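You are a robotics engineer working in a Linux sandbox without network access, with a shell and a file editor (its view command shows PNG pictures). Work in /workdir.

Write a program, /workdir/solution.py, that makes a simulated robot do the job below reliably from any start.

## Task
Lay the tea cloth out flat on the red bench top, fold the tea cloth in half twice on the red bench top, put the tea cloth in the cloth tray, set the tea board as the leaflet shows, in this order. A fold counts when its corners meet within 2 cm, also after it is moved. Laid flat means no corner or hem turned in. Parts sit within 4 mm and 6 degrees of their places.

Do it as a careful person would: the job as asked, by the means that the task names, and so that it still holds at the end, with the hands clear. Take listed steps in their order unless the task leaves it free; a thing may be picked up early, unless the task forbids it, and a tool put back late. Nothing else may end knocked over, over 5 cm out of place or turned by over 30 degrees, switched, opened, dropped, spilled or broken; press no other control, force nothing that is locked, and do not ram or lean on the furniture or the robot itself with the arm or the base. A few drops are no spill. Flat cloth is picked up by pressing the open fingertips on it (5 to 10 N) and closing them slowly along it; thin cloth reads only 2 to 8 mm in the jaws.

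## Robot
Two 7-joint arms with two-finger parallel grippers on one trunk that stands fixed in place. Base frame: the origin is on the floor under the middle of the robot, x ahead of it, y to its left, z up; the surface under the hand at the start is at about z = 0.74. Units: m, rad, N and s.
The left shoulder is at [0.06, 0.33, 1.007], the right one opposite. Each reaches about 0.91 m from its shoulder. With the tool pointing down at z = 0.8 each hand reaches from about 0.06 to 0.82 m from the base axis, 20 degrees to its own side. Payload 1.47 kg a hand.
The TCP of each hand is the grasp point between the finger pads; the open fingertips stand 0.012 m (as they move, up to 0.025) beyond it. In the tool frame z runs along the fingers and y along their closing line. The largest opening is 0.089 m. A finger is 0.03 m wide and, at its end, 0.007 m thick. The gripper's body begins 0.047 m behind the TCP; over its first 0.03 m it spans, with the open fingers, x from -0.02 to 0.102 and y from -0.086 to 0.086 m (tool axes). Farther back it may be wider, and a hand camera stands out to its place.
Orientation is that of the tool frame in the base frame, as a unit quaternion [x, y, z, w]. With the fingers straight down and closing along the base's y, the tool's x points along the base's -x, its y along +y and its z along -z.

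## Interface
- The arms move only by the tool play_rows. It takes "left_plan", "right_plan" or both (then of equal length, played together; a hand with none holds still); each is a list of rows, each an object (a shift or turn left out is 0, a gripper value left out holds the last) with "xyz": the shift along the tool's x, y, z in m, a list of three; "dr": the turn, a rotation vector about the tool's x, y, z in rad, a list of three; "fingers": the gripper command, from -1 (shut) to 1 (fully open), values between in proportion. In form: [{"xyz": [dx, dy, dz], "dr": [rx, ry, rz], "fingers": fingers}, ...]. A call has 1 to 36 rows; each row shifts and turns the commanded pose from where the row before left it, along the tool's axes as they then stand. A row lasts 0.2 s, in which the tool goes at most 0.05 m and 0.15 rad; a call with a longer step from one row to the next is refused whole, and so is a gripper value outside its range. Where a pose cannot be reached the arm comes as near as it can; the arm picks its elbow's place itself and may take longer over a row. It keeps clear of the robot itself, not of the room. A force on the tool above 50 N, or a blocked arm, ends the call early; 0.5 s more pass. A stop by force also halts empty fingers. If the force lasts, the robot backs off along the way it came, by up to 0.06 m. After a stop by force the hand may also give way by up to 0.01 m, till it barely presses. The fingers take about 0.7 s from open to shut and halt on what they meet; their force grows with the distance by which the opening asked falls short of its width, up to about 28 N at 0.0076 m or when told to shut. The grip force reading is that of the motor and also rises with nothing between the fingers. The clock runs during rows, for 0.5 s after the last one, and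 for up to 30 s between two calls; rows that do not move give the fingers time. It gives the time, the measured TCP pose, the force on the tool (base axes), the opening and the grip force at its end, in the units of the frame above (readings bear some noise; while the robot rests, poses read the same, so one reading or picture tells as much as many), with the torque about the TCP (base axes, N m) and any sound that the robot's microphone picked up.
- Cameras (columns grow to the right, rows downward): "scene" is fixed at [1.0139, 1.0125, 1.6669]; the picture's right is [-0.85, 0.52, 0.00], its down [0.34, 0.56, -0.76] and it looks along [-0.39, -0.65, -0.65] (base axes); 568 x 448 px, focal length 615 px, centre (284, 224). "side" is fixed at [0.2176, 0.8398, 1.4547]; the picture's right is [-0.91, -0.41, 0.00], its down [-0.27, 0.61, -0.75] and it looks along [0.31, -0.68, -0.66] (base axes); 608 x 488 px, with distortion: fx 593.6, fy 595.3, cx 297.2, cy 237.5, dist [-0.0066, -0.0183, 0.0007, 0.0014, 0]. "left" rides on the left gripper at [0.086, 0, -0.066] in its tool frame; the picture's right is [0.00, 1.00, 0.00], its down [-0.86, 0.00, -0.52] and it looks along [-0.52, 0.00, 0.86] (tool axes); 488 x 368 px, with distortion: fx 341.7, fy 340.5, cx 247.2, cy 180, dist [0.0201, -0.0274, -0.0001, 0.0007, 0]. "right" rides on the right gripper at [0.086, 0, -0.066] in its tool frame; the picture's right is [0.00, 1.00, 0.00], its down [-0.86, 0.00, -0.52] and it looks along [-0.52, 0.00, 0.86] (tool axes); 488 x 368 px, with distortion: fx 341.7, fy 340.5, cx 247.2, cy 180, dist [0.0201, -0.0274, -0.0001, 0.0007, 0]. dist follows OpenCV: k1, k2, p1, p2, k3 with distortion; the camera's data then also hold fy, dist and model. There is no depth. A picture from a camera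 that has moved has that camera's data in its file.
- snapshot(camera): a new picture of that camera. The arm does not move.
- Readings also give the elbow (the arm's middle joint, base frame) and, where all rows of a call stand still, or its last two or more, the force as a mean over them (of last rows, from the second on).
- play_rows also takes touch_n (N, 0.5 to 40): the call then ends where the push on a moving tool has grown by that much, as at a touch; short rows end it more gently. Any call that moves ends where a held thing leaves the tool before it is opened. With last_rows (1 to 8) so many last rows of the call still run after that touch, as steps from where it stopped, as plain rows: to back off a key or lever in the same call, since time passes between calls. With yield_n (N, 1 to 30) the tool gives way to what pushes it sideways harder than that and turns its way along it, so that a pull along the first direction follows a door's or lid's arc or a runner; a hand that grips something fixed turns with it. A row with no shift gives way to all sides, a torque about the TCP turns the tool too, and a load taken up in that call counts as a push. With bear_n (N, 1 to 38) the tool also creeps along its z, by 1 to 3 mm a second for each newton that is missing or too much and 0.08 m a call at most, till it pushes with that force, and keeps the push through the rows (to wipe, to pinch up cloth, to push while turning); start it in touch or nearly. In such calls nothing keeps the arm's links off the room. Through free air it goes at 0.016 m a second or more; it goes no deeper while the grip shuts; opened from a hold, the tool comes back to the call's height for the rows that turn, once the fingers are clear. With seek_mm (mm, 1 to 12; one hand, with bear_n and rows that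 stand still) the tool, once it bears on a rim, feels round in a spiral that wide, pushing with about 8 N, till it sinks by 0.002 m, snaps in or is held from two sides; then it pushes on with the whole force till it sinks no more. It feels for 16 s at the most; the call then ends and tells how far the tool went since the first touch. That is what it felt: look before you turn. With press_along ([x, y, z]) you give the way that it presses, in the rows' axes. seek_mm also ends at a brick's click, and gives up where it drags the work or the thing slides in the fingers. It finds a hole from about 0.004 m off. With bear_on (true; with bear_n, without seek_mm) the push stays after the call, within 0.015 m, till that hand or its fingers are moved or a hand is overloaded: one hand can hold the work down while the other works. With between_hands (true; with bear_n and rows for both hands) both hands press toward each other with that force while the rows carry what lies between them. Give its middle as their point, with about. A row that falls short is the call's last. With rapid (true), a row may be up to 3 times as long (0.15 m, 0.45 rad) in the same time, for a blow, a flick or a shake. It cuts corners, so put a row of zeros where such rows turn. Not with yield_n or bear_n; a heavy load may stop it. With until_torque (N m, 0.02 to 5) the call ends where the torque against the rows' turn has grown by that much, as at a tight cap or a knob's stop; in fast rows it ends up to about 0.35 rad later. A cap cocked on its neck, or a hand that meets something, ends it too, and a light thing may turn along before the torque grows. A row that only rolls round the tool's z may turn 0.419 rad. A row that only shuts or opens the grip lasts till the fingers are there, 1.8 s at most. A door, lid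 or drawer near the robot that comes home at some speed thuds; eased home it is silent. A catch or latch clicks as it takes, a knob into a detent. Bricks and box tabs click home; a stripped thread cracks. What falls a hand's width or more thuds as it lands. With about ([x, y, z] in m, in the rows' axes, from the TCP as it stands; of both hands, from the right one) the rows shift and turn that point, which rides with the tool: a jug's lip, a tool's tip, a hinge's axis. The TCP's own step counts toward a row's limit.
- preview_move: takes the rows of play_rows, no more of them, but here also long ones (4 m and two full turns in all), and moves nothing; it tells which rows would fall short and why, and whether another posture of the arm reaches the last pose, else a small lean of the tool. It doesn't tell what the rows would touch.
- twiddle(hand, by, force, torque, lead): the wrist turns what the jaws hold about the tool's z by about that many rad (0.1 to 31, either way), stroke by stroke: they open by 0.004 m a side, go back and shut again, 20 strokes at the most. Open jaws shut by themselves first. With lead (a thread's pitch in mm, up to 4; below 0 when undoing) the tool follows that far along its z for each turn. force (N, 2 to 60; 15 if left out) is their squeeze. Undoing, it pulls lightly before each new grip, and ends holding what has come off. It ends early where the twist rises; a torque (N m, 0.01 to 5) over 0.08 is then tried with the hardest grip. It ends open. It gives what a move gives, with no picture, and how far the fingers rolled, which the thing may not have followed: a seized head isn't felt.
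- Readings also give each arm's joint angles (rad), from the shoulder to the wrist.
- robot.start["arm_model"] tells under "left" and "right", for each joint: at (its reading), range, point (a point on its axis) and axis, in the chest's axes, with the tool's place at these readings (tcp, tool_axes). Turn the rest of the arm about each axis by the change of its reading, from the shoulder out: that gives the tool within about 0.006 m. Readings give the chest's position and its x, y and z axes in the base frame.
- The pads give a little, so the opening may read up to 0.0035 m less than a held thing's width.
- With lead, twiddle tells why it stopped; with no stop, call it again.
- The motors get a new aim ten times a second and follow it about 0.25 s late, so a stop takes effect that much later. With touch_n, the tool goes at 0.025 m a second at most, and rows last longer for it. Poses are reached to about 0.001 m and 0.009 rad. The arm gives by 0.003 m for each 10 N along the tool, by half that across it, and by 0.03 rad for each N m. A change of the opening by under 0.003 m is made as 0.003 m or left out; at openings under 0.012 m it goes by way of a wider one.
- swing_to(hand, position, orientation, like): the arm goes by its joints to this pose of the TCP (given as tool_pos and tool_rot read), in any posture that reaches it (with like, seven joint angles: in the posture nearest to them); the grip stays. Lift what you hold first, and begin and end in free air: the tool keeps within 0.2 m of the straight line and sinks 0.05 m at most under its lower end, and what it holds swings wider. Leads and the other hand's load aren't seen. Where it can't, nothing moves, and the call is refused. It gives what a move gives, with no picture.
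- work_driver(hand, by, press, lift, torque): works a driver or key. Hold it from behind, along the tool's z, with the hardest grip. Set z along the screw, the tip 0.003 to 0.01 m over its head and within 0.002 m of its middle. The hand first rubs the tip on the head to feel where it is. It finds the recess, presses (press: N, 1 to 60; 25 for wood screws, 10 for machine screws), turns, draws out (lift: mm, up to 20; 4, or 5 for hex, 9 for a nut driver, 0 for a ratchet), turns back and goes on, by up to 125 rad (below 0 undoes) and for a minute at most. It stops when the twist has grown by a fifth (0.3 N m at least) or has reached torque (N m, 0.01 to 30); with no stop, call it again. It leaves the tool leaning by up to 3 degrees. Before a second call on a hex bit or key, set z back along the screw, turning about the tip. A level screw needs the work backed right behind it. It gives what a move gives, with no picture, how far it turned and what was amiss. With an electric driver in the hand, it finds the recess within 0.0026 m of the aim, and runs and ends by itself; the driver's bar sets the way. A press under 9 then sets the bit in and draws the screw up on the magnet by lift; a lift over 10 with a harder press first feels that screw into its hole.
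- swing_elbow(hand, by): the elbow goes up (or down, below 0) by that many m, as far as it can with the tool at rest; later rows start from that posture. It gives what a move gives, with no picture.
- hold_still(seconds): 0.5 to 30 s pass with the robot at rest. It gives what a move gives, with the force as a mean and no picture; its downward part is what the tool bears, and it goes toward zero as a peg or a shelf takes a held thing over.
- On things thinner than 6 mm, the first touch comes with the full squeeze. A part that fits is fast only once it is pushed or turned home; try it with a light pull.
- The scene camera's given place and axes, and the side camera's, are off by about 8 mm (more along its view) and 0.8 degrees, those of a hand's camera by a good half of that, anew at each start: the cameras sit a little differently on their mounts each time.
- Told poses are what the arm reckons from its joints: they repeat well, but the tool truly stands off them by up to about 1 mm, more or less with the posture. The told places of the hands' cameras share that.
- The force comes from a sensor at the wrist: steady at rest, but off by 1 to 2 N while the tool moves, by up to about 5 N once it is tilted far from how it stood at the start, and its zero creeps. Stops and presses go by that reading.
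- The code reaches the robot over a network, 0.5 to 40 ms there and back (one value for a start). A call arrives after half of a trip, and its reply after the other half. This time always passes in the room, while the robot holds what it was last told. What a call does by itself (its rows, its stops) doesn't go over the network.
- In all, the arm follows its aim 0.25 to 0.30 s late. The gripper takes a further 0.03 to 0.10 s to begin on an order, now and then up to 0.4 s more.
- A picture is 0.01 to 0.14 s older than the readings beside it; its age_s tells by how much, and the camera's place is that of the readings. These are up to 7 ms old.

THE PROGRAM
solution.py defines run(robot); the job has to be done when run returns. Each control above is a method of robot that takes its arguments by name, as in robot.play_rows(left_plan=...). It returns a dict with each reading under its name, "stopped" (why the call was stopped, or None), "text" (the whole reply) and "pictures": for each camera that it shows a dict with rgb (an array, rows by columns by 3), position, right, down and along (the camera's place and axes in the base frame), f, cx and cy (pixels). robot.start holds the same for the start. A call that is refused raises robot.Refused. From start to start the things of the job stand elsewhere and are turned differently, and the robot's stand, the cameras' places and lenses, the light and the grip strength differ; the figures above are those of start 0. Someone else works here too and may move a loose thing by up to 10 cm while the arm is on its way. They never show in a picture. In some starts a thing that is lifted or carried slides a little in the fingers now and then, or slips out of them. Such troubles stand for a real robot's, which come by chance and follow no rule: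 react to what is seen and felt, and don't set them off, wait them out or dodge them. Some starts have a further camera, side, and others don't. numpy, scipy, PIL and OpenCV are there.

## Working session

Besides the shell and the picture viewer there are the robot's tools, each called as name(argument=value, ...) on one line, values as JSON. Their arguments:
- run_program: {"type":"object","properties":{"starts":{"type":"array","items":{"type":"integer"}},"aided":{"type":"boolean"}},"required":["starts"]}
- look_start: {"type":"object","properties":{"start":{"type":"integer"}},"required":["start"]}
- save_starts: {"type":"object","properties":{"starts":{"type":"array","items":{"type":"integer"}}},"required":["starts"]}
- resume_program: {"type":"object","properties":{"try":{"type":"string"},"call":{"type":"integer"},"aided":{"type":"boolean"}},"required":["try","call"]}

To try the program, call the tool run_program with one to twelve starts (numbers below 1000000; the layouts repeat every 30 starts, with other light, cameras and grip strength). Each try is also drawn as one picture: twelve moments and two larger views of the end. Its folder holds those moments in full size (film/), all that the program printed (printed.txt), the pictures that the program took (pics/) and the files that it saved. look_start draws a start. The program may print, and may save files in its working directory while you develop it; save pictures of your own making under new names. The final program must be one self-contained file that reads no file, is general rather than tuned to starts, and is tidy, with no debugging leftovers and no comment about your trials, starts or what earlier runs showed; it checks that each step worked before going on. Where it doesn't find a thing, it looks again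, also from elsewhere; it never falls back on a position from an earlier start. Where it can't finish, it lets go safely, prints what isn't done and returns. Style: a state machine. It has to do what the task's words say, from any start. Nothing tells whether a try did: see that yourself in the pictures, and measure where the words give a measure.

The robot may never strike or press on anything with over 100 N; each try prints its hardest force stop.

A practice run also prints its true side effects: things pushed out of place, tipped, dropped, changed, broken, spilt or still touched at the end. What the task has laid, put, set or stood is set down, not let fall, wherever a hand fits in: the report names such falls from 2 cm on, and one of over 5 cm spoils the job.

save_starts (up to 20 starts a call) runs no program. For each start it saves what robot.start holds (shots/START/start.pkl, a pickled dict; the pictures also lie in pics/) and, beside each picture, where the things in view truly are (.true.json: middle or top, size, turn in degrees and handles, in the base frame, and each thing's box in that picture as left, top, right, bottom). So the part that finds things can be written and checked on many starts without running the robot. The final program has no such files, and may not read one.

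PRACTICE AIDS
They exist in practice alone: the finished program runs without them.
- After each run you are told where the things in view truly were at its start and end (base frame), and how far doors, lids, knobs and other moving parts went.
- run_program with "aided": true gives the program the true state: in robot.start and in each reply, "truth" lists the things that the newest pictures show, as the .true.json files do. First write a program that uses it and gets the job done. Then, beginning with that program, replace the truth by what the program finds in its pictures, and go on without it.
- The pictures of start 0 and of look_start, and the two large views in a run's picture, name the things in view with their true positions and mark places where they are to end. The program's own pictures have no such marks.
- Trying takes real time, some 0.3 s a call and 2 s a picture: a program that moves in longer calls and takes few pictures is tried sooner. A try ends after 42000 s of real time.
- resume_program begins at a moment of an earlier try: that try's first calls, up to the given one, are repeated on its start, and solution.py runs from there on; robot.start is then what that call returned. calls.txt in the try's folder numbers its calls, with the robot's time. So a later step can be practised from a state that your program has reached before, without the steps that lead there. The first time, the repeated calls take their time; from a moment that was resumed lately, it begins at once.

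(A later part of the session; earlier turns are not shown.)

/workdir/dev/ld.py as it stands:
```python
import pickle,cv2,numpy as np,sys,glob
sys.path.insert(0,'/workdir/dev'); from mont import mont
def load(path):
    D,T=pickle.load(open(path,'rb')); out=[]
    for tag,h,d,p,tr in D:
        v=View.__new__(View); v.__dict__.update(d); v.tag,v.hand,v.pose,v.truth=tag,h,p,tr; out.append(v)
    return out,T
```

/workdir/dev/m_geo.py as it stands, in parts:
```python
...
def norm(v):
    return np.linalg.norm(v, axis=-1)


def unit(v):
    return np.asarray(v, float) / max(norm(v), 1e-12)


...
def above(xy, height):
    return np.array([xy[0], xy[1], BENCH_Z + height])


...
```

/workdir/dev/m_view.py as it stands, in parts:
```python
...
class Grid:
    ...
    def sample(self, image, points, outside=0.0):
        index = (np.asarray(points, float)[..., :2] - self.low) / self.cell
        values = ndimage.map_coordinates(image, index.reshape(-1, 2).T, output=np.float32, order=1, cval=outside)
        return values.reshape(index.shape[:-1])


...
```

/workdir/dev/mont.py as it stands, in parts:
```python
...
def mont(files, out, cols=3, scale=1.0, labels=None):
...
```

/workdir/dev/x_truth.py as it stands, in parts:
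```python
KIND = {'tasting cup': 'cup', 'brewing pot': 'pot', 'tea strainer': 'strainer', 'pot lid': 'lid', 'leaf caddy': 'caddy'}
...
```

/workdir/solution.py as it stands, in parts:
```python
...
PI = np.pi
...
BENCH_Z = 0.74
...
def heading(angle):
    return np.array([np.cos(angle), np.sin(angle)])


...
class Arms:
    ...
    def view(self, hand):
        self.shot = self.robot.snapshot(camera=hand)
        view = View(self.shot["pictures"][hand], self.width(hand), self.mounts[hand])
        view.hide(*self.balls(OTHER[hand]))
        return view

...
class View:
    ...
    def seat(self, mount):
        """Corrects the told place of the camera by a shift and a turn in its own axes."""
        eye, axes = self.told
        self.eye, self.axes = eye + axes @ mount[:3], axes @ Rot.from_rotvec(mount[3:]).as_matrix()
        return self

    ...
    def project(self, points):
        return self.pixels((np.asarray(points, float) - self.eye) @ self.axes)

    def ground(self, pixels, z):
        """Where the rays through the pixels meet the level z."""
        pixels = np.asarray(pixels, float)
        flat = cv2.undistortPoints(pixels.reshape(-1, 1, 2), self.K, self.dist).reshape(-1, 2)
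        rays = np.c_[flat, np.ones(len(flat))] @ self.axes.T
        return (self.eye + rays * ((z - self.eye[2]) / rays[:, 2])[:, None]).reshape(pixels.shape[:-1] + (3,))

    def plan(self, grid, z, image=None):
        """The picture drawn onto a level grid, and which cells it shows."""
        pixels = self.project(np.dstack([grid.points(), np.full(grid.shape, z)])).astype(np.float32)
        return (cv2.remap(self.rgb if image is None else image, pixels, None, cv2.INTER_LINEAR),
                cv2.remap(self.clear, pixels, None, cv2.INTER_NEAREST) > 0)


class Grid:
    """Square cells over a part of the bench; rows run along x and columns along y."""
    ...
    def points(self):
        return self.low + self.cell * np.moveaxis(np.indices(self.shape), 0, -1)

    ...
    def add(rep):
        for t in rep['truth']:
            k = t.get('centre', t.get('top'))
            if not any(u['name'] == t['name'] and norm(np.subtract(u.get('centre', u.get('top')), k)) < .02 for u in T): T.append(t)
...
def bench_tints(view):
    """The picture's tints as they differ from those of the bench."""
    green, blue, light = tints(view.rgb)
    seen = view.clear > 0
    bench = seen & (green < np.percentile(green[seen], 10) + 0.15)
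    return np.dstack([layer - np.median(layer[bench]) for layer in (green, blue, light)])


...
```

```bash
cd /workdir; cat > /tmp/v1.py <<'E'
exec(open('solution.py').read()); exec(open('dev/ld.py').read())
V,T=load('runs/071_start107/data.pkl')
for t in T: print({k:v for k,v in t.items() if k not in('box',)})
mont([v.rgb[::-1,::-1,::-1].copy() for v in V if v.tag=='survey'],'view/a.png',4,0.8)
mont([v.rgb[...,::-1].copy() for v in V if v.tag=='board'],'view/b.png',3,1)
E
python3 /tmp/v1.py
```

```text
{'name': 'tea cloth', 'centre': [0.639, -0.038, 0.757], 'corners': [[0.591, 0.054, 0.75], [0.562, -0.111, 0.741], [0.642, -0.14, 0.746], [0.75, -0.047, 0.741]], 'top_z': 0.797, 'own_corners': [[0.628, 0.06, 0.744], [0.582, -0.018, 0.741], [0.562, -0.111, 0.741], [0.726, -0.059, 0.742]], 'lies_open': 0.25}
{'name': 'red bench top', 'top': [0.725, 0.03, 0.74], 'size': [1.39, 0.79], 'yaw': -90.0}
{'name': 'tray', 'top': [0.741, 0.363, 0.745], 'size': [0.2, 0.2], 'yaw': -68.0}
{'name': 'tea board', 'centre': [0.452, 0.388, 0.751], 'size': [0.252, 0.148, 0.022], 'yaw': -84.0, 'tilt': 0, 'foot_top_z': [0.74, 0.762]}
{'name': 'brewing pot', 'centre': [0.426, -0.268, 0.771], 'size': [0.058, 0.057, 0.062], 'yaw': -46.0, 'tilt': 0, 'foot_top_z': [0.74, 0.802]}
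{'name': 'leaf caddy', 'centre': [0.632, -0.284, 0.772], 'size': [0.044, 0.044, 0.064], 'yaw': -25.0, 'tilt': 0, 'foot_top_z': [0.74, 0.804]}
{'name': 'tasting cup', 'centre': [0.408, 0.042, 0.759], 'size': [0.044, 0.042, 0.038], 'yaw': -174.0, 'tilt': 0, 'foot_top_z': [0.74, 0.778]}
{'name': 'tasting cup', 'centre': [0.751, -0.375, 0.759], 'size': [0.044, 0.042, 0.038], 'yaw': 174.0, 'tilt': 0, 'foot_top_z': [0.74, 0.778]}
{'name': 'tasting cup', 'centre': [0.415, -0.125, 0.759], 'size': [0.044, 0.042, 0.038], 'yaw': 65.0, 'tilt': 0, 'foot_top_z': [0.74, 0.778]}
{'name': 'tasting cup', 'centre': [0.552, -0.166, 0.759], 'size': [0.044, 0.042, 0.038], 'yaw': 52.0, 'tilt': 0, 'foot_top_z': [0.74, 0.778]}
{'name': 'tea strainer', 'centre': [0.56, -0.495, 0.762], 'size': [0.058, 0.057, 0.045], 'yaw': -150.0, 'tilt': 0, 'foot_top_z': [0.74, 0.785]}
{'name': 'pot lid', 'centre': [0.383, -0.402, 0.755], 'size': [0.051, 0.051, 0.03], 'yaw': -79.0, 'tilt': 0, 'foot_top_z': [0.74, 0.77]}
{'name': 'leaflet', 'centre': [0.889, -0.012, 0.873], 'size': [0.42, 0.193, 0.265], 'yaw': -81.0, 'tilt': 0, 'foot_top_z': [0.74, 1.005]}
{'name': 'cloth tray', 'centre': [0.741, 0.363, 0.749], 'size': [0.21, 0.21, 0.018], 'yaw': -68.0, 'tilt': 0, 'foot_top_z': [0.74, 0.758]}
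{'name': 'lid', 'centre': [0.995, -0.51, 0.805], 'size': [0.086, 0.084, 0.016], 'yaw': -90.0, 'tilt': 0, 'foot_top_z': [0.797, 0.813]}
{'name': 'wafer tin', 'centre': [0.995, -0.51, 0.775], 'size': [0.08, 0.08, 0.07], 'yaw': -90.0, 'tilt': 0, 'foot_top_z': [0.74, 0.81]}
```

View /workdir/view/a.png

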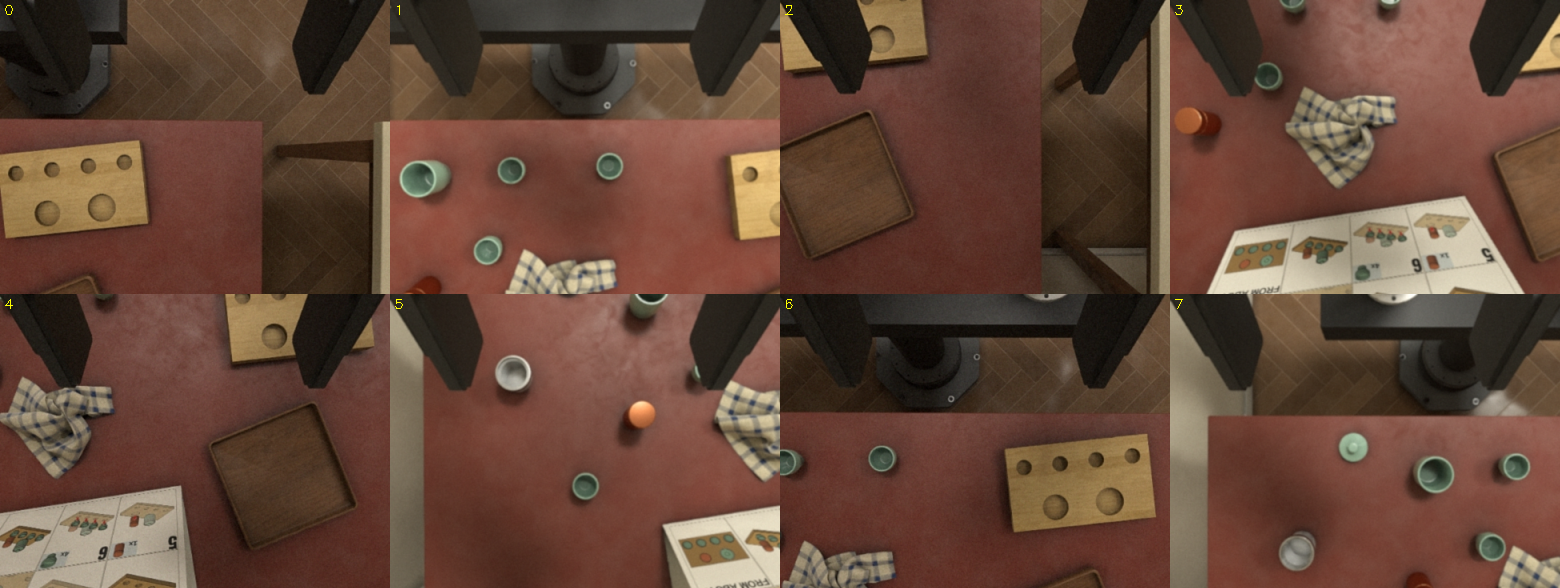

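View /workdir/view/b.png

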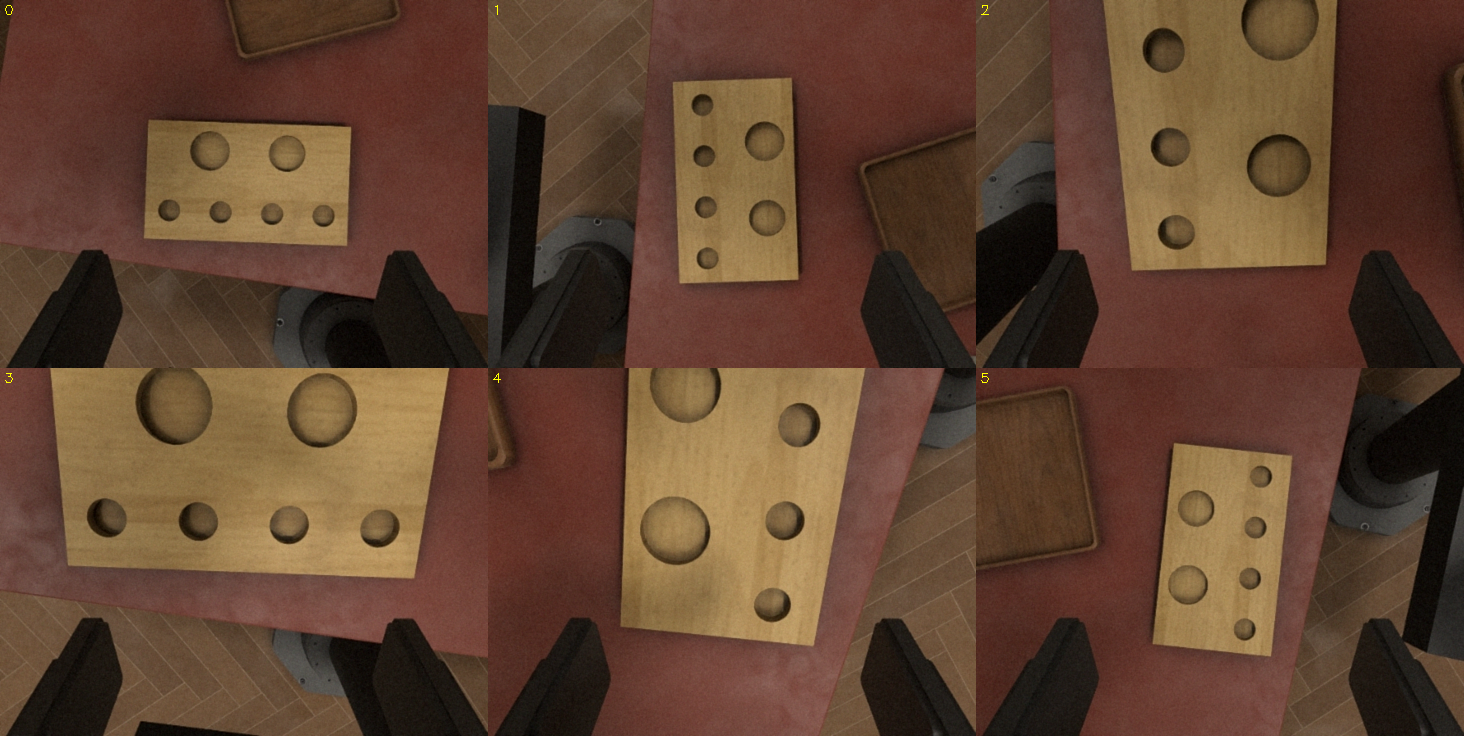

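```bash
cd /workdir; cat > /tmp/v2.py <<'E'
exec(open('solution.py').read()); exec(open('dev/ld.py').read())
BZ=0.762
def steps_down(view, image, points, normals, reach):
    offs=np.linspace(-reach,reach,41)
    pix=view.project(points[:,None]+offs[:,None]*normals[:,None]).astype(np.float32)
    prof=cv2.remap(image,pix,None,cv2.INTER_CUBIC)
    ok=(cv2.remap(view.clear,pix,None,cv2.INTER_NEAREST)>0).all(1)
    slope=-np.gradient(prof,axis=1)
    w=np.maximum(slope-0.6*slope.max(1,keepdims=True),0)+1e-9
    at=(w*offs).sum(1)/w.sum(1)
    return view.project(points+at[:,None]*normals),ok
HOLES=np.array([[-.0945,-.037,.0135],[-.0315,-.037,.0135],[.0315,-.037,.0135],[.0945,-.037,.0135],[-.048,.037,.024],[.048,.037,.023]])
def marks(H,size=(.126,.074)):
    P,N,K=[],[],[]
    for ax in (0,1):
        for s in(-1,1):
            for t in np.linspace(-.9,.9,24 if ax else 16):
                p=np.zeros(2);p[ax]=s*size[ax];p[1-ax]=t*size[1-ax];n=np.zeros(2);n[ax]=s;P.append(p);N.append(n);K.append(-1-ax)
    for k,(x,y,r) in enumerate(H):
        for a in np.arange(0,2*PI,PI/10): P.append([x,y]+r*heading(a));N.append(-heading(a));K.append(k)
    return np.array(P),np.array(N),np.array(K)
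def R2(a): return np.array([[np.cos(a),-np.sin(a)],[np.sin(a),np.cos(a)]])
M={}
plans=[]
for s in (107,120,121,123,125,131,135,138,146,149):
    V,T=load(f'runs/071_start{s}/data.pkl'); V=[v for v in V if v.tag=='board']
    if len(V)<6: continue
    t=[t for t in T if t['name']=='tea board'][0]; b=np.r_[t['centre'][:2],np.radians(t['yaw'])]; b0=b.copy()
    mount=np.zeros(6); spread_=np.r_[.004,.004,.008,.008,.008,.008]
    P,N,K=marks(HOLES); P,N,K=P[K<0],N[K<0],K[K<0]; g=np.zeros(2)
    for reach in (.016,.006,.004):
        obs=[]
        for v in V:
            v.seat(mount); im=cv2.GaussianBlur(v.rgb[...,1].astype(np.float32),(0,0),0.7)
            obs.append(steps_down(v,im,np.c_[b[:2]+P@R2(b[2]).T,np.full(len(P),BZ)],np.c_[N@R2(b[2]).T,np.zeros(len(P))],reach))
        def res(x):
            return np.concatenate([((((v.seat(x[:6]*spread_).ground(p,BZ)[:,:2]-x[6:8])@R2(x[8])-P)*N).sum(1)-x[9:11][-1-K]*(v.eye[2]-BZ)/.4*0-x[9:11][-1-K])[ok] for v,(p,ok) in zip(V,obs)])
        f=optimize.least_squares(lambda x:np.r_[res(x)/.0005,x[:6]],np.r_[mount/spread_,b,g],loss='soft_l1',x_scale=np.r_[np.ones(6),.003,.003,.01,.001,.001])
        mount=f.x[:6]*spread_; b=f.x[6:9]; g=f.x[9:]
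    print(s,'mount',mount*1000,'err',(b-b0)*1000,'grow',g*1000,'res',np.median(abs(res(f.x)))*1000); M[s]=mount
    G=Grid([-.14,-.09],[.14,.09],.0005); pts=np.dstack([b[:2]+G.points()@R2(b[2]).T,np.full(G.shape,BZ)])
    v=V[0].seat(mount); plans.append(cv2.remap(v.rgb,v.project(pts).astype(np.float32),None,cv2.INTER_CUBIC)[...,::-1].copy())
pickle.dump(M,open('dev/mounts071.pkl','wb'))
mont(plans,'view/a.png',5,0.7)
E
python3 /tmp/v2.py
```

```text
107 mount [ 0.324 -0.315 -5.54   1.602  0.011 -6.435] err [-0.115  0.578 10.793] grow [0.252 0.262] res 0.09614905155668
120 mount [  5.557   2.393 -12.113  -1.823   6.047  -1.895] err [-1.347 -0.829  0.63 ] grow [-0.038  0.072] res 0.14022372791314353
121 mount [-1.157  4.322  5.518 -4.225  4.705  2.558] err [-0.492 -1.998  3.293] grow [0.287 0.255] res 0.11829384745458307
123 mount [-1.754 -4.663 -0.512  0.024  0.366 -0.614] err [ 0.844 -0.406 -6.792] grow [0.466 0.405] res 0.1026650345142196
125 mount [-3.483 -3.032 -4.529 -0.942  5.909 -1.199] err [ 0.954 -0.297  5.61 ] grow [0.414 0.376] res 0.06936101831963926
131 mount [ 1.722  3.797 -0.004 -8.117 -2.563 -6.053] err [1.492 1.203 4.754] grow [0.469 0.412] res 0.1044569108081192
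135 mount [ -2.809  -2.84    3.078   0.859   4.391 -10.33 ] err [-0.212  1.051 -3.899] grow [0.176 0.168] res 0.06244811214824755
138 mount [-1.842 -0.952  5.045 -0.501 -0.894 -3.488] err [ 0.067 -0.469  3.299] grow [0.218 0.226] res 0.09857372948220144
146 mount [ 6.438  1.232 -5.568  3.971  4.498 -5.929] err [ 0.669 -1.368  9.02 ] grow [0.524 0.409] res 0.11199771718580213
149 mount [ 0.359  0.015  6.383 -2.524  8.164 -6.162] err [ 0.926 -0.546  8.29 ] grow [0.292 0.284] res 0.09446056147564093
```

View /workdir/view/a.png

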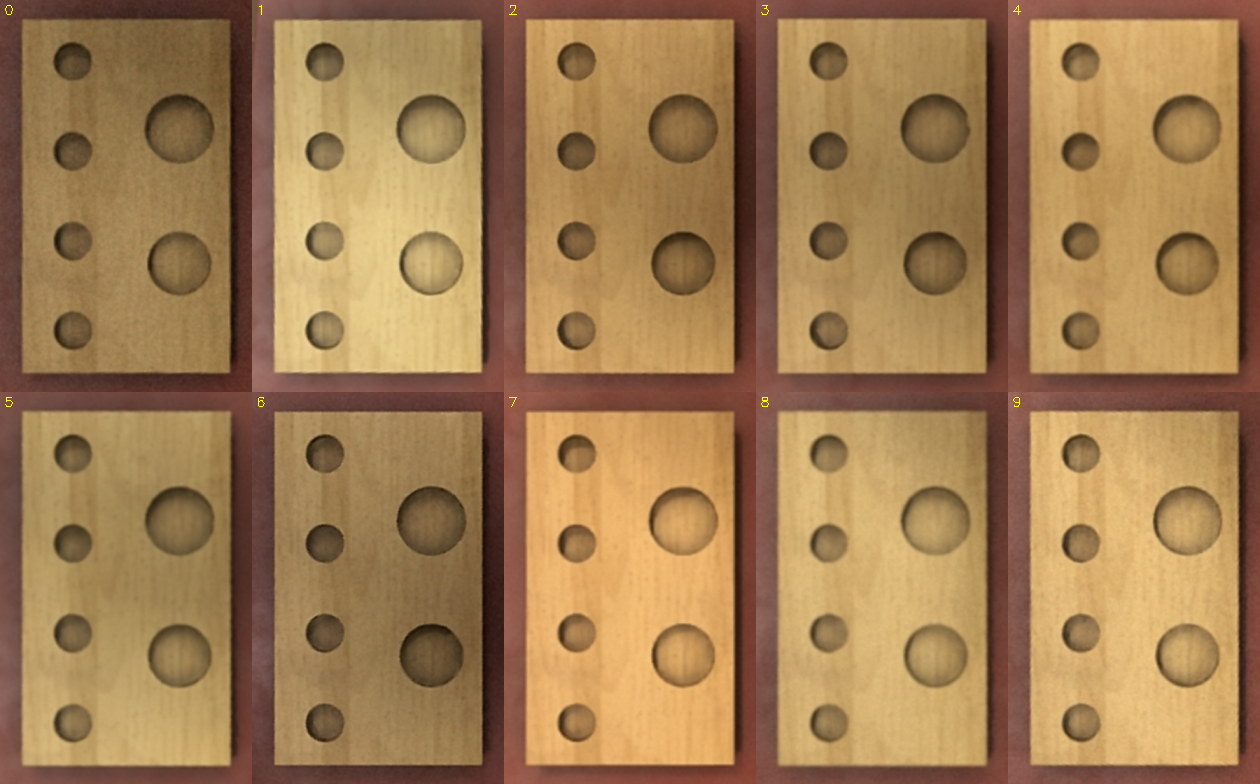

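```bash
cd /workdir; cat >> /tmp/v2.py <<'E'
A=np.mean([p[...,1]/p[...,1].mean() for p in plans],0).astype(np.float32)
for x,y,r in HOLES:
    c=np.array([x,y]);
    for it in range(4):
        offs=np.linspace(-.003,.003,61); pts=[]
        for a in np.arange(0,2*PI,PI/20):
            line=c+(r-offs)[:,None]*heading(a); pr=G.sample(A,line); sl=-np.gradient(pr); w=np.maximum(sl-.6*sl.max(),0); pts.append((w[:,None]*line).sum(0)/w.sum())
        pts=np.array(pts); f=optimize.least_squares(lambda x:norm(pts-x[:2])-x[2],np.r_[c,r]); c,r=f.x[:2],f.x[2]
    print(c*1000,r*2000)
V,T=load('runs/071_start107/data.pkl'); ims=[]
for v in V:
    if v.tag.startswith('side'):
        t=min([t for t in v.truth if t['name'] in KIND and KIND[t['name']]==v.tag[5:]],key=lambda t:norm(v.project(t['centre'])-[244,184]))
        if v.hand=='left': v.seat(M[107])
        c=np.array(t['centre']); side=unit(np.cross([0,0,1],c-v.eye)); ss,zz=np.meshgrid(np.arange(-.04,.04,.00025),np.arange(.08,-.015,-.00025))
        im=cv2.remap(v.rgb,v.project(above(c,0)+ss[...,None]*side+zz[...,None]*[0,0,1]).astype(np.float32),None,cv2.INTER_CUBIC)[...,::-1].copy()
        im[::40,::4]=255; im[::4,::40]=255; ims.append(im); print(v.tag,v.hand,np.degrees(np.arctan2(v.eye[2]-c[2],norm((v.eye-c)[:2]))))
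mont(ims,'view/a.png',4,1)
E
python3 /tmp/v2.py | tail -14
```

```text
131 mount [ 1.722  3.797 -0.004 -8.117 -2.563 -6.053] err [1.492 1.203 4.754] grow [0.469 0.412] res 0.1044569108081192
135 mount [ -2.809  -2.84    3.078   0.859   4.391 -10.33 ] err [-0.212  1.051 -3.899] grow [0.176 0.168] res 0.06244811214824755
138 mount [-1.842 -0.952  5.045 -0.501 -0.894 -3.488] err [ 0.067 -0.469  3.299] grow [0.218 0.226] res 0.09857372948220144
146 mount [ 6.438  1.232 -5.568  3.971  4.498 -5.929] err [ 0.669 -1.368  9.02 ] grow [0.524 0.409] res 0.11199771718580213
149 mount [ 0.359  0.015  6.383 -2.524  8.164 -6.162] err [ 0.926 -0.546  8.29 ] grow [0.292 0.284] res 0.09446056147564093
[-96.133 -38.171] 27.346518562217746
[-32.06  -38.177] 27.379584529047428
[ 32.    -38.148] 27.436575603456305
[ 96.115 -38.102] 27.473184576873454
[-48.072  37.939] 49.420702328335345
[48.073 37.963] 45.48830876060925
side strainer right 36.889153505219944
side lid right 38.08781608533592
side cup right 40.642969754172086
```

View /workdir/view/a.png

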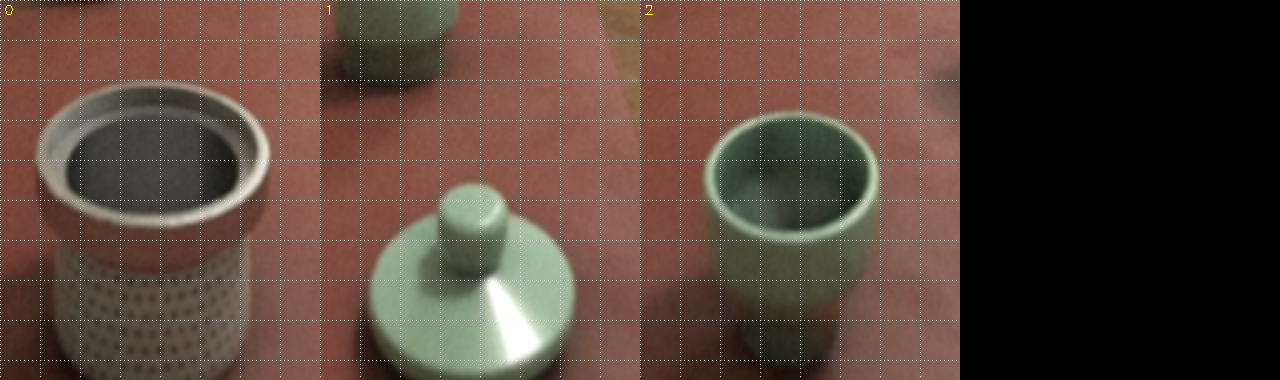

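```bash
cd /workdir; cat > /tmp/v3.py <<'E'
exec(open('solution.py').read()); exec(open('dev/ld.py').read())
M=pickle.load(open('dev/mounts071.pkl','rb'))
RIM={'cup':(.022,.038),'pot':(.029,.062),'strainer':(.029,.045),'lid':(.0255,.009),'caddy':(.022,.064)}
rows={k:[] for k in RIM}
for s in (107,120,121,123,125,131,135,138,139,146,147,149):
    V,T=load(f'runs/071_start{s}/data.pkl')
    for v in V:
        if v.tag!='survey' and not v.tag.startswith('top'): continue
        if v.hand=='left' and s in M: v.seat(M[s])
        for t in T:
            if t['name'] not in KIND: continue
            k=KIND[t['name']]; r,z=RIM[k]; c=np.array(t['centre'][:2])
            G=Grid(c-.045,c+.045,.0015); im,sh=v.plan(G,BENCH_Z+z)
            if sh[10:-10,10:-10].all() and (v.tag=='survey' or v.tag[4:]==k): rows[k].append((s,im[...,::-1]))
rng=np.random.default_rng(0); out=[]
for k in RIM:
    print(k,len(rows[k])); idx=np.linspace(0,len(rows[k])-1,min(48,len(rows[k]))).astype(int); ims=[rows[k][i][1][:60,:60] for i in idx]+[np.zeros((60,60,3),np.uint8)]*48
    out+=[np.hstack(ims[:24]),np.hstack(ims[24:48])]
cv2.imwrite('view/a.png',np.vstack(out))
E
python3 /tmp/v3.py
```

```text
cup 132
pot 31
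strainer 29
lid 32
caddy 30
```

View /workdir/view/a.png

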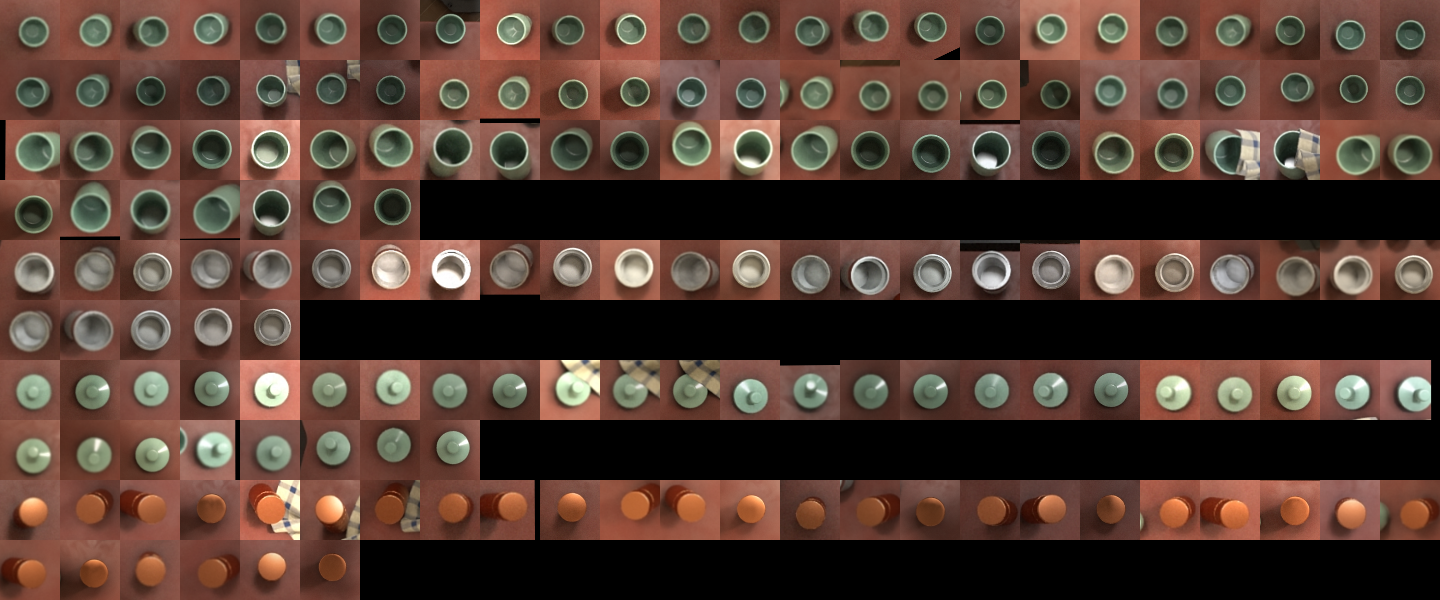

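```bash
cd /workdir; cat > /tmp/v4.py <<'E'
exec(open('solution.py').read()); exec(open('dev/ld.py').read())
import time
M=pickle.load(open('dev/mounts071.pkl','rb'))
RIM={'cup':(.022,.038),'pot':(.029,.062),'strainer':(.029,.045),'lid':(.0255,.009),'caddy':(.022,.064)}
FAN=np.array([heading(a) for a in np.arange(0,2*PI,PI/16)])
def falls(grid,image,points,normals,reach):
    offs=np.linspace(-reach,reach,25)
    slope=-np.gradient(grid.sample(image,points[:,None]+offs[:,None]*normals[:,None]),axis=1)
    w=np.maximum(slope-0.6*slope.max(1,keepdims=True),0)+1e-9
    return points+((w*offs).sum(1)/w.sum(1))[:,None]*normals
def circles(v):
    z=BENCH_Z+.04; H=v.eye[2]-z
    c=v.ground(np.array([[0,0],[487,0],[0,367],[487,367.]]),z)[:,:2]
    G=Grid(np.maximum(c.min(0),[.1,v.eye[1]-.6]),np.minimum(c.max(0),[.95,v.eye[1]+.6]),H/341)
    im,sh=v.plan(G,z,bench_tints(v)); u,w,l=np.moveaxis(im,-1,0); e=l+(u-w)/3-w
    g=np.array(np.gradient(cv2.GaussianBlur(e,(0,0),1.0)))*ndimage.binary_erosion(sh,iterations=3); g=g/(np.hypot(*g)+.03)
    out=[]; best=np.zeros(G.shape,np.float32); rad=np.zeros(G.shape)
    radii=[r*H/(H+.04-h)/G.cell for r,h in RIM.values()]
    for r in radii:
        n=int(r+4); d=np.mgrid[-n:n+1,-n:n+1]; rr=np.hypot(*d); k=np.exp(-(rr-r)**2/2); k/=k.sum()
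        s=-sum(cv2.filter2D(g[i].astype(np.float32),-1,k*d[i]/np.maximum(rr,1)) for i in(0,1))
        rad[s>best]=r; best=np.maximum(best,s)
    for p in np.argwhere((best==ndimage.maximum_filter(best,int(2*min(radii))))&(best>.25)):
        c=G.low+p*G.cell; r=rad[tuple(p)]*G.cell
        for reach in (3.5,2.5):
            P=falls(G,e,c+r*FAN,FAN,reach*G.cell); ok=G.sample(sh.astype(np.float32),c+(r+3*G.cell)*FAN)>.99
            if ok.sum()<16: break
            f=optimize.least_squares(lambda x:(norm(P[ok]-x[:2])-x[2])/G.cell,np.r_[c,r],loss='cauchy',f_scale=.4,x_scale=G.cell); c,r=f.x[:2],f.x[2]
        else:
            ring=lambda im,a,b: np.median(G.sample(im,c+r*np.linspace(a,b,4)[:,None,None]*FAN[ok]))
            out.append(dict(px=v.project(np.r_[c,z]),r=r/H,score=best[tuple(p)],fit=(abs(f.fun)<.7).sum()/32,u=ring(u,.6,.9),w=ring(w,.6,.9),l=ring(l,.6,.9),hollow=ring(e,.88,.95)-ring(e,.6,.75),seen=ok.mean(),H=H))
    return out
F={k:[] for k in list(RIM)+['none']}; miss=[]; t0=time.time(); n=0
for s in (107,120,121,123,125,131,135,138,139,146,147,149):
    V,T=load(f'runs/071_start{s}/data.pkl')
    for v in V:
        if v.tag!='survey' and not v.tag.startswith('top'): continue
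        if v.hand=='left' and s in M: v.seat(M[s])
        C=circles(v); used=set(); n+=1
        for t in T:
            if t['name'] not in KIND: continue
            k=KIND[t['name']]; r,z=RIM[k]; c=np.array(t['centre'][:2])
            d=[norm(v.ground(q['px'],BENCH_Z+z)[:2]-c) for q in C]
            if d and min(d)<.016:
                q=C[int(np.argmin(d))]; used.add(int(np.argmin(d))); F[k].append([q['r']*(v.eye[2]-BENCH_Z-z)/r,q['score'],q['fit'],q['u'],q['w'],q['l'],q['hollow'],min(d)*1000 if v.hand=='left' and s in M else np.nan,q['H'],s])
            else:
                G=Grid(c-.03,c+.03,.003)
                if v.plan(G,BENCH_Z+z)[1].all(): miss.append((s,v.tag,k,c))
        for i,q in enumerate(C):
            if i not in used: F['none'].append([q['r']*q['H']*1000,q['score'],q['fit'],q['u'],q['w'],q['l'],q['hollow'],*v.ground(q['px'],BENCH_Z+.04)[:2],s])
print('per view',(time.time()-t0)/n,'miss',miss)
print('ratio score fit u w l hollow err')
for k in RIM:
    A=np.array(F[k]); print(k,len(A)); print(np.nanpercentile(A[:,:8],[0,5,50,95,100],axis=0))
A=np.array(F['none']); print(len(A)); print(A[(A[:,1]>.35)&(A[:,2]>.6)][:60])
pickle.dump(F,open('/tmp/F.pkl','wb'))
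E
python3 /tmp/v4.py
```

```text
per view 0.19821884864714087 miss []
ratio score fit u w l hollow err
cup 210
[[ 0.872  0.37   0.188  0.478 -0.081 -0.399 -0.259  0.309]
 [ 0.959  0.439  0.438  0.636 -0.031 -0.21  -0.095  0.628]
 [ 1.033  0.793  0.906  0.701  0.003  0.149  0.432  1.519]
 [ 1.08   0.838  1.     0.739  0.032  0.346  0.717  9.218]
 [ 1.156  0.869  1.     0.751  0.057  0.643  0.754  9.969]]
pot 41
[[ 0.96   0.368  0.5    0.536 -0.091 -0.53   0.364  0.253]
 [ 0.963  0.41   0.531  0.645 -0.082 -0.413  0.378  0.387]
 [ 1.017  0.634  0.938  0.693 -0.006  0.103  0.608  1.296]
 [ 1.046  0.832  1.     0.726  0.007  0.26   1.029  2.182]
 [ 1.055  0.85   1.     0.737  0.012  0.43   1.102  2.295]]
strainer 51
[[ 0.965  0.398  0.531  0.437  0.062  0.287 -0.038  0.205]
 [ 0.991  0.446  0.562  0.465  0.088  0.328 -0.026  0.347]
 [ 1.015  0.796  1.     0.484  0.107  0.49   0.125  1.239]
 [ 1.042  0.853  1.     0.534  0.161  0.899  0.27   2.104]
 [ 1.054  0.881  1.     0.585  0.22   1.018  0.496  2.372]]
lid 54
[[ 0.934  0.258  0.344  0.564 -0.028  0.201 -0.187  0.322]
 [ 0.984  0.39   0.478  0.62  -0.017  0.377 -0.147  0.604]
 [ 1.023  0.845  1.     0.652  0.019  0.667 -0.097  1.23 ]
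 [ 1.038  0.871  1.     0.675  0.045  0.798 -0.003  1.771]
 [ 1.048  0.872  1.     0.676  0.109  0.876  0.864  1.772]]
caddy 51
[[ 0.918  0.394  0.5   -0.136 -0.392 -0.242 -0.237  0.627]
 [ 0.942  0.45   0.531 -0.077 -0.388 -0.127 -0.21   0.79 ]
 [ 0.981  0.772  0.938 -0.035 -0.319  0.128 -0.106  2.044]
 [ 1.001  0.829  1.     0.336 -0.099  0.915  0.042  2.61 ]
 [ 1.021  0.849  1.     0.529 -0.008  1.15   0.098  2.881]]
1922
[[ 20.028   0.355   0.656   0.493   0.118  -0.173  -0.036   0.223   0.059 107.   ]
 [ 22.983   0.36    0.625   0.484  -0.079  -0.052  -0.236   0.447  -0.271 107.   ]
 [ 21.719   0.415   0.625   0.458   0.088  -0.529  -0.066   0.219  -0.263 120.   ]
 [ 23.226   0.42    0.656   0.316  -0.265   0.541  -0.151   0.348   0.473 121.   ]
 [ 22.964   0.372   0.625   0.452   0.028   0.692  -0.044   0.587   0.302 123.   ]
 [ 21.452   0.489   0.625   0.351  -0.066   0.386  -0.143   0.592   0.319 123.   ]
 [ 22.444   0.601   0.625   0.645   0.007   0.334  -0.216   0.582  -0.173 131.   ]
 [ 20.955   0.525   0.688   0.435   0.106   0.345  -0.085   0.394  -0.091 131.   ]
 [ 34.52    0.647   1.      0.302  -0.541   0.367  -0.094   0.886   0.753 135.   ]
 [ 22.101   0.381   0.625   0.286  -0.092   0.075  -0.189   0.243  -0.387 146.   ]
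 [ 22.492   0.45    0.625   0.625  -0.003   0.115  -0.233   0.559  -0.032 147.   ]
 [ 23.754   0.49    0.625   0.438   0.096   0.317  -0.066   0.47   -0.104 147.   ]
 [ 23.271   0.404   0.625   0.446   0.024   0.319  -0.024   0.471  -0.064 149.   ]]
```

```bash
cd /workdir; cat > /tmp/v5.py <<'E'
exec(open('solution.py').read()); exec(open('dev/ld.py').read())
MAP=Grid([0.1,-0.85],[1.0,1.0],0.005); out=[]
for s in (107,120,121,123,131,135,138,146):
    V,T=load(f'runs/071_start{s}/data.pkl'); V=[v for v in V if v.tag=='survey']
    n=np.zeros(MAP.shape); red=n.copy(); chk=n.copy(); brown=n.copy(); yel=n.copy()
    for v in V:
        t=bench_tints(v); u,w,l=np.moveaxis(t,-1,0)
        r=(abs(u-w)<.2)&(u>-.2)&(u<.28); pale=(u>.3)&(u<.62)&(l>-.9)
        box=lambda m: cv2.blur(m.astype(np.float32),(25,25))
        c=np.minimum(box(pale&(w>.06)),box(pale&(w<-.02)&(w>-.17)))
        br=(u-w>.22)&(u-w<.5)&(u<.3)&(u>.08); ye=(u-w>.48)&(w<-.14)&(u>.24)&(u<.45)
        im,sh=v.plan(MAP,BENCH_Z,np.dstack([r,c,br,ye]).astype(np.float32))
        n+=sh; red+=sh*im[...,0]; chk+=sh*im[...,1]; brown+=sh*im[...,2]; yel+=sh*im[...,3]
    m=np.maximum(n,1); im=np.dstack([np.clip(chk/m*4,0,1),np.maximum(.5*brown/m,yel/m),(red>.6)*.6+.3*(n==0)])
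    out.append((im[::-1,::-1]*255).astype(np.uint8).copy())
mont(out,'view/a.png',2,1.6)
E
python3 /tmp/v5.py
```

```text
(no output)
```

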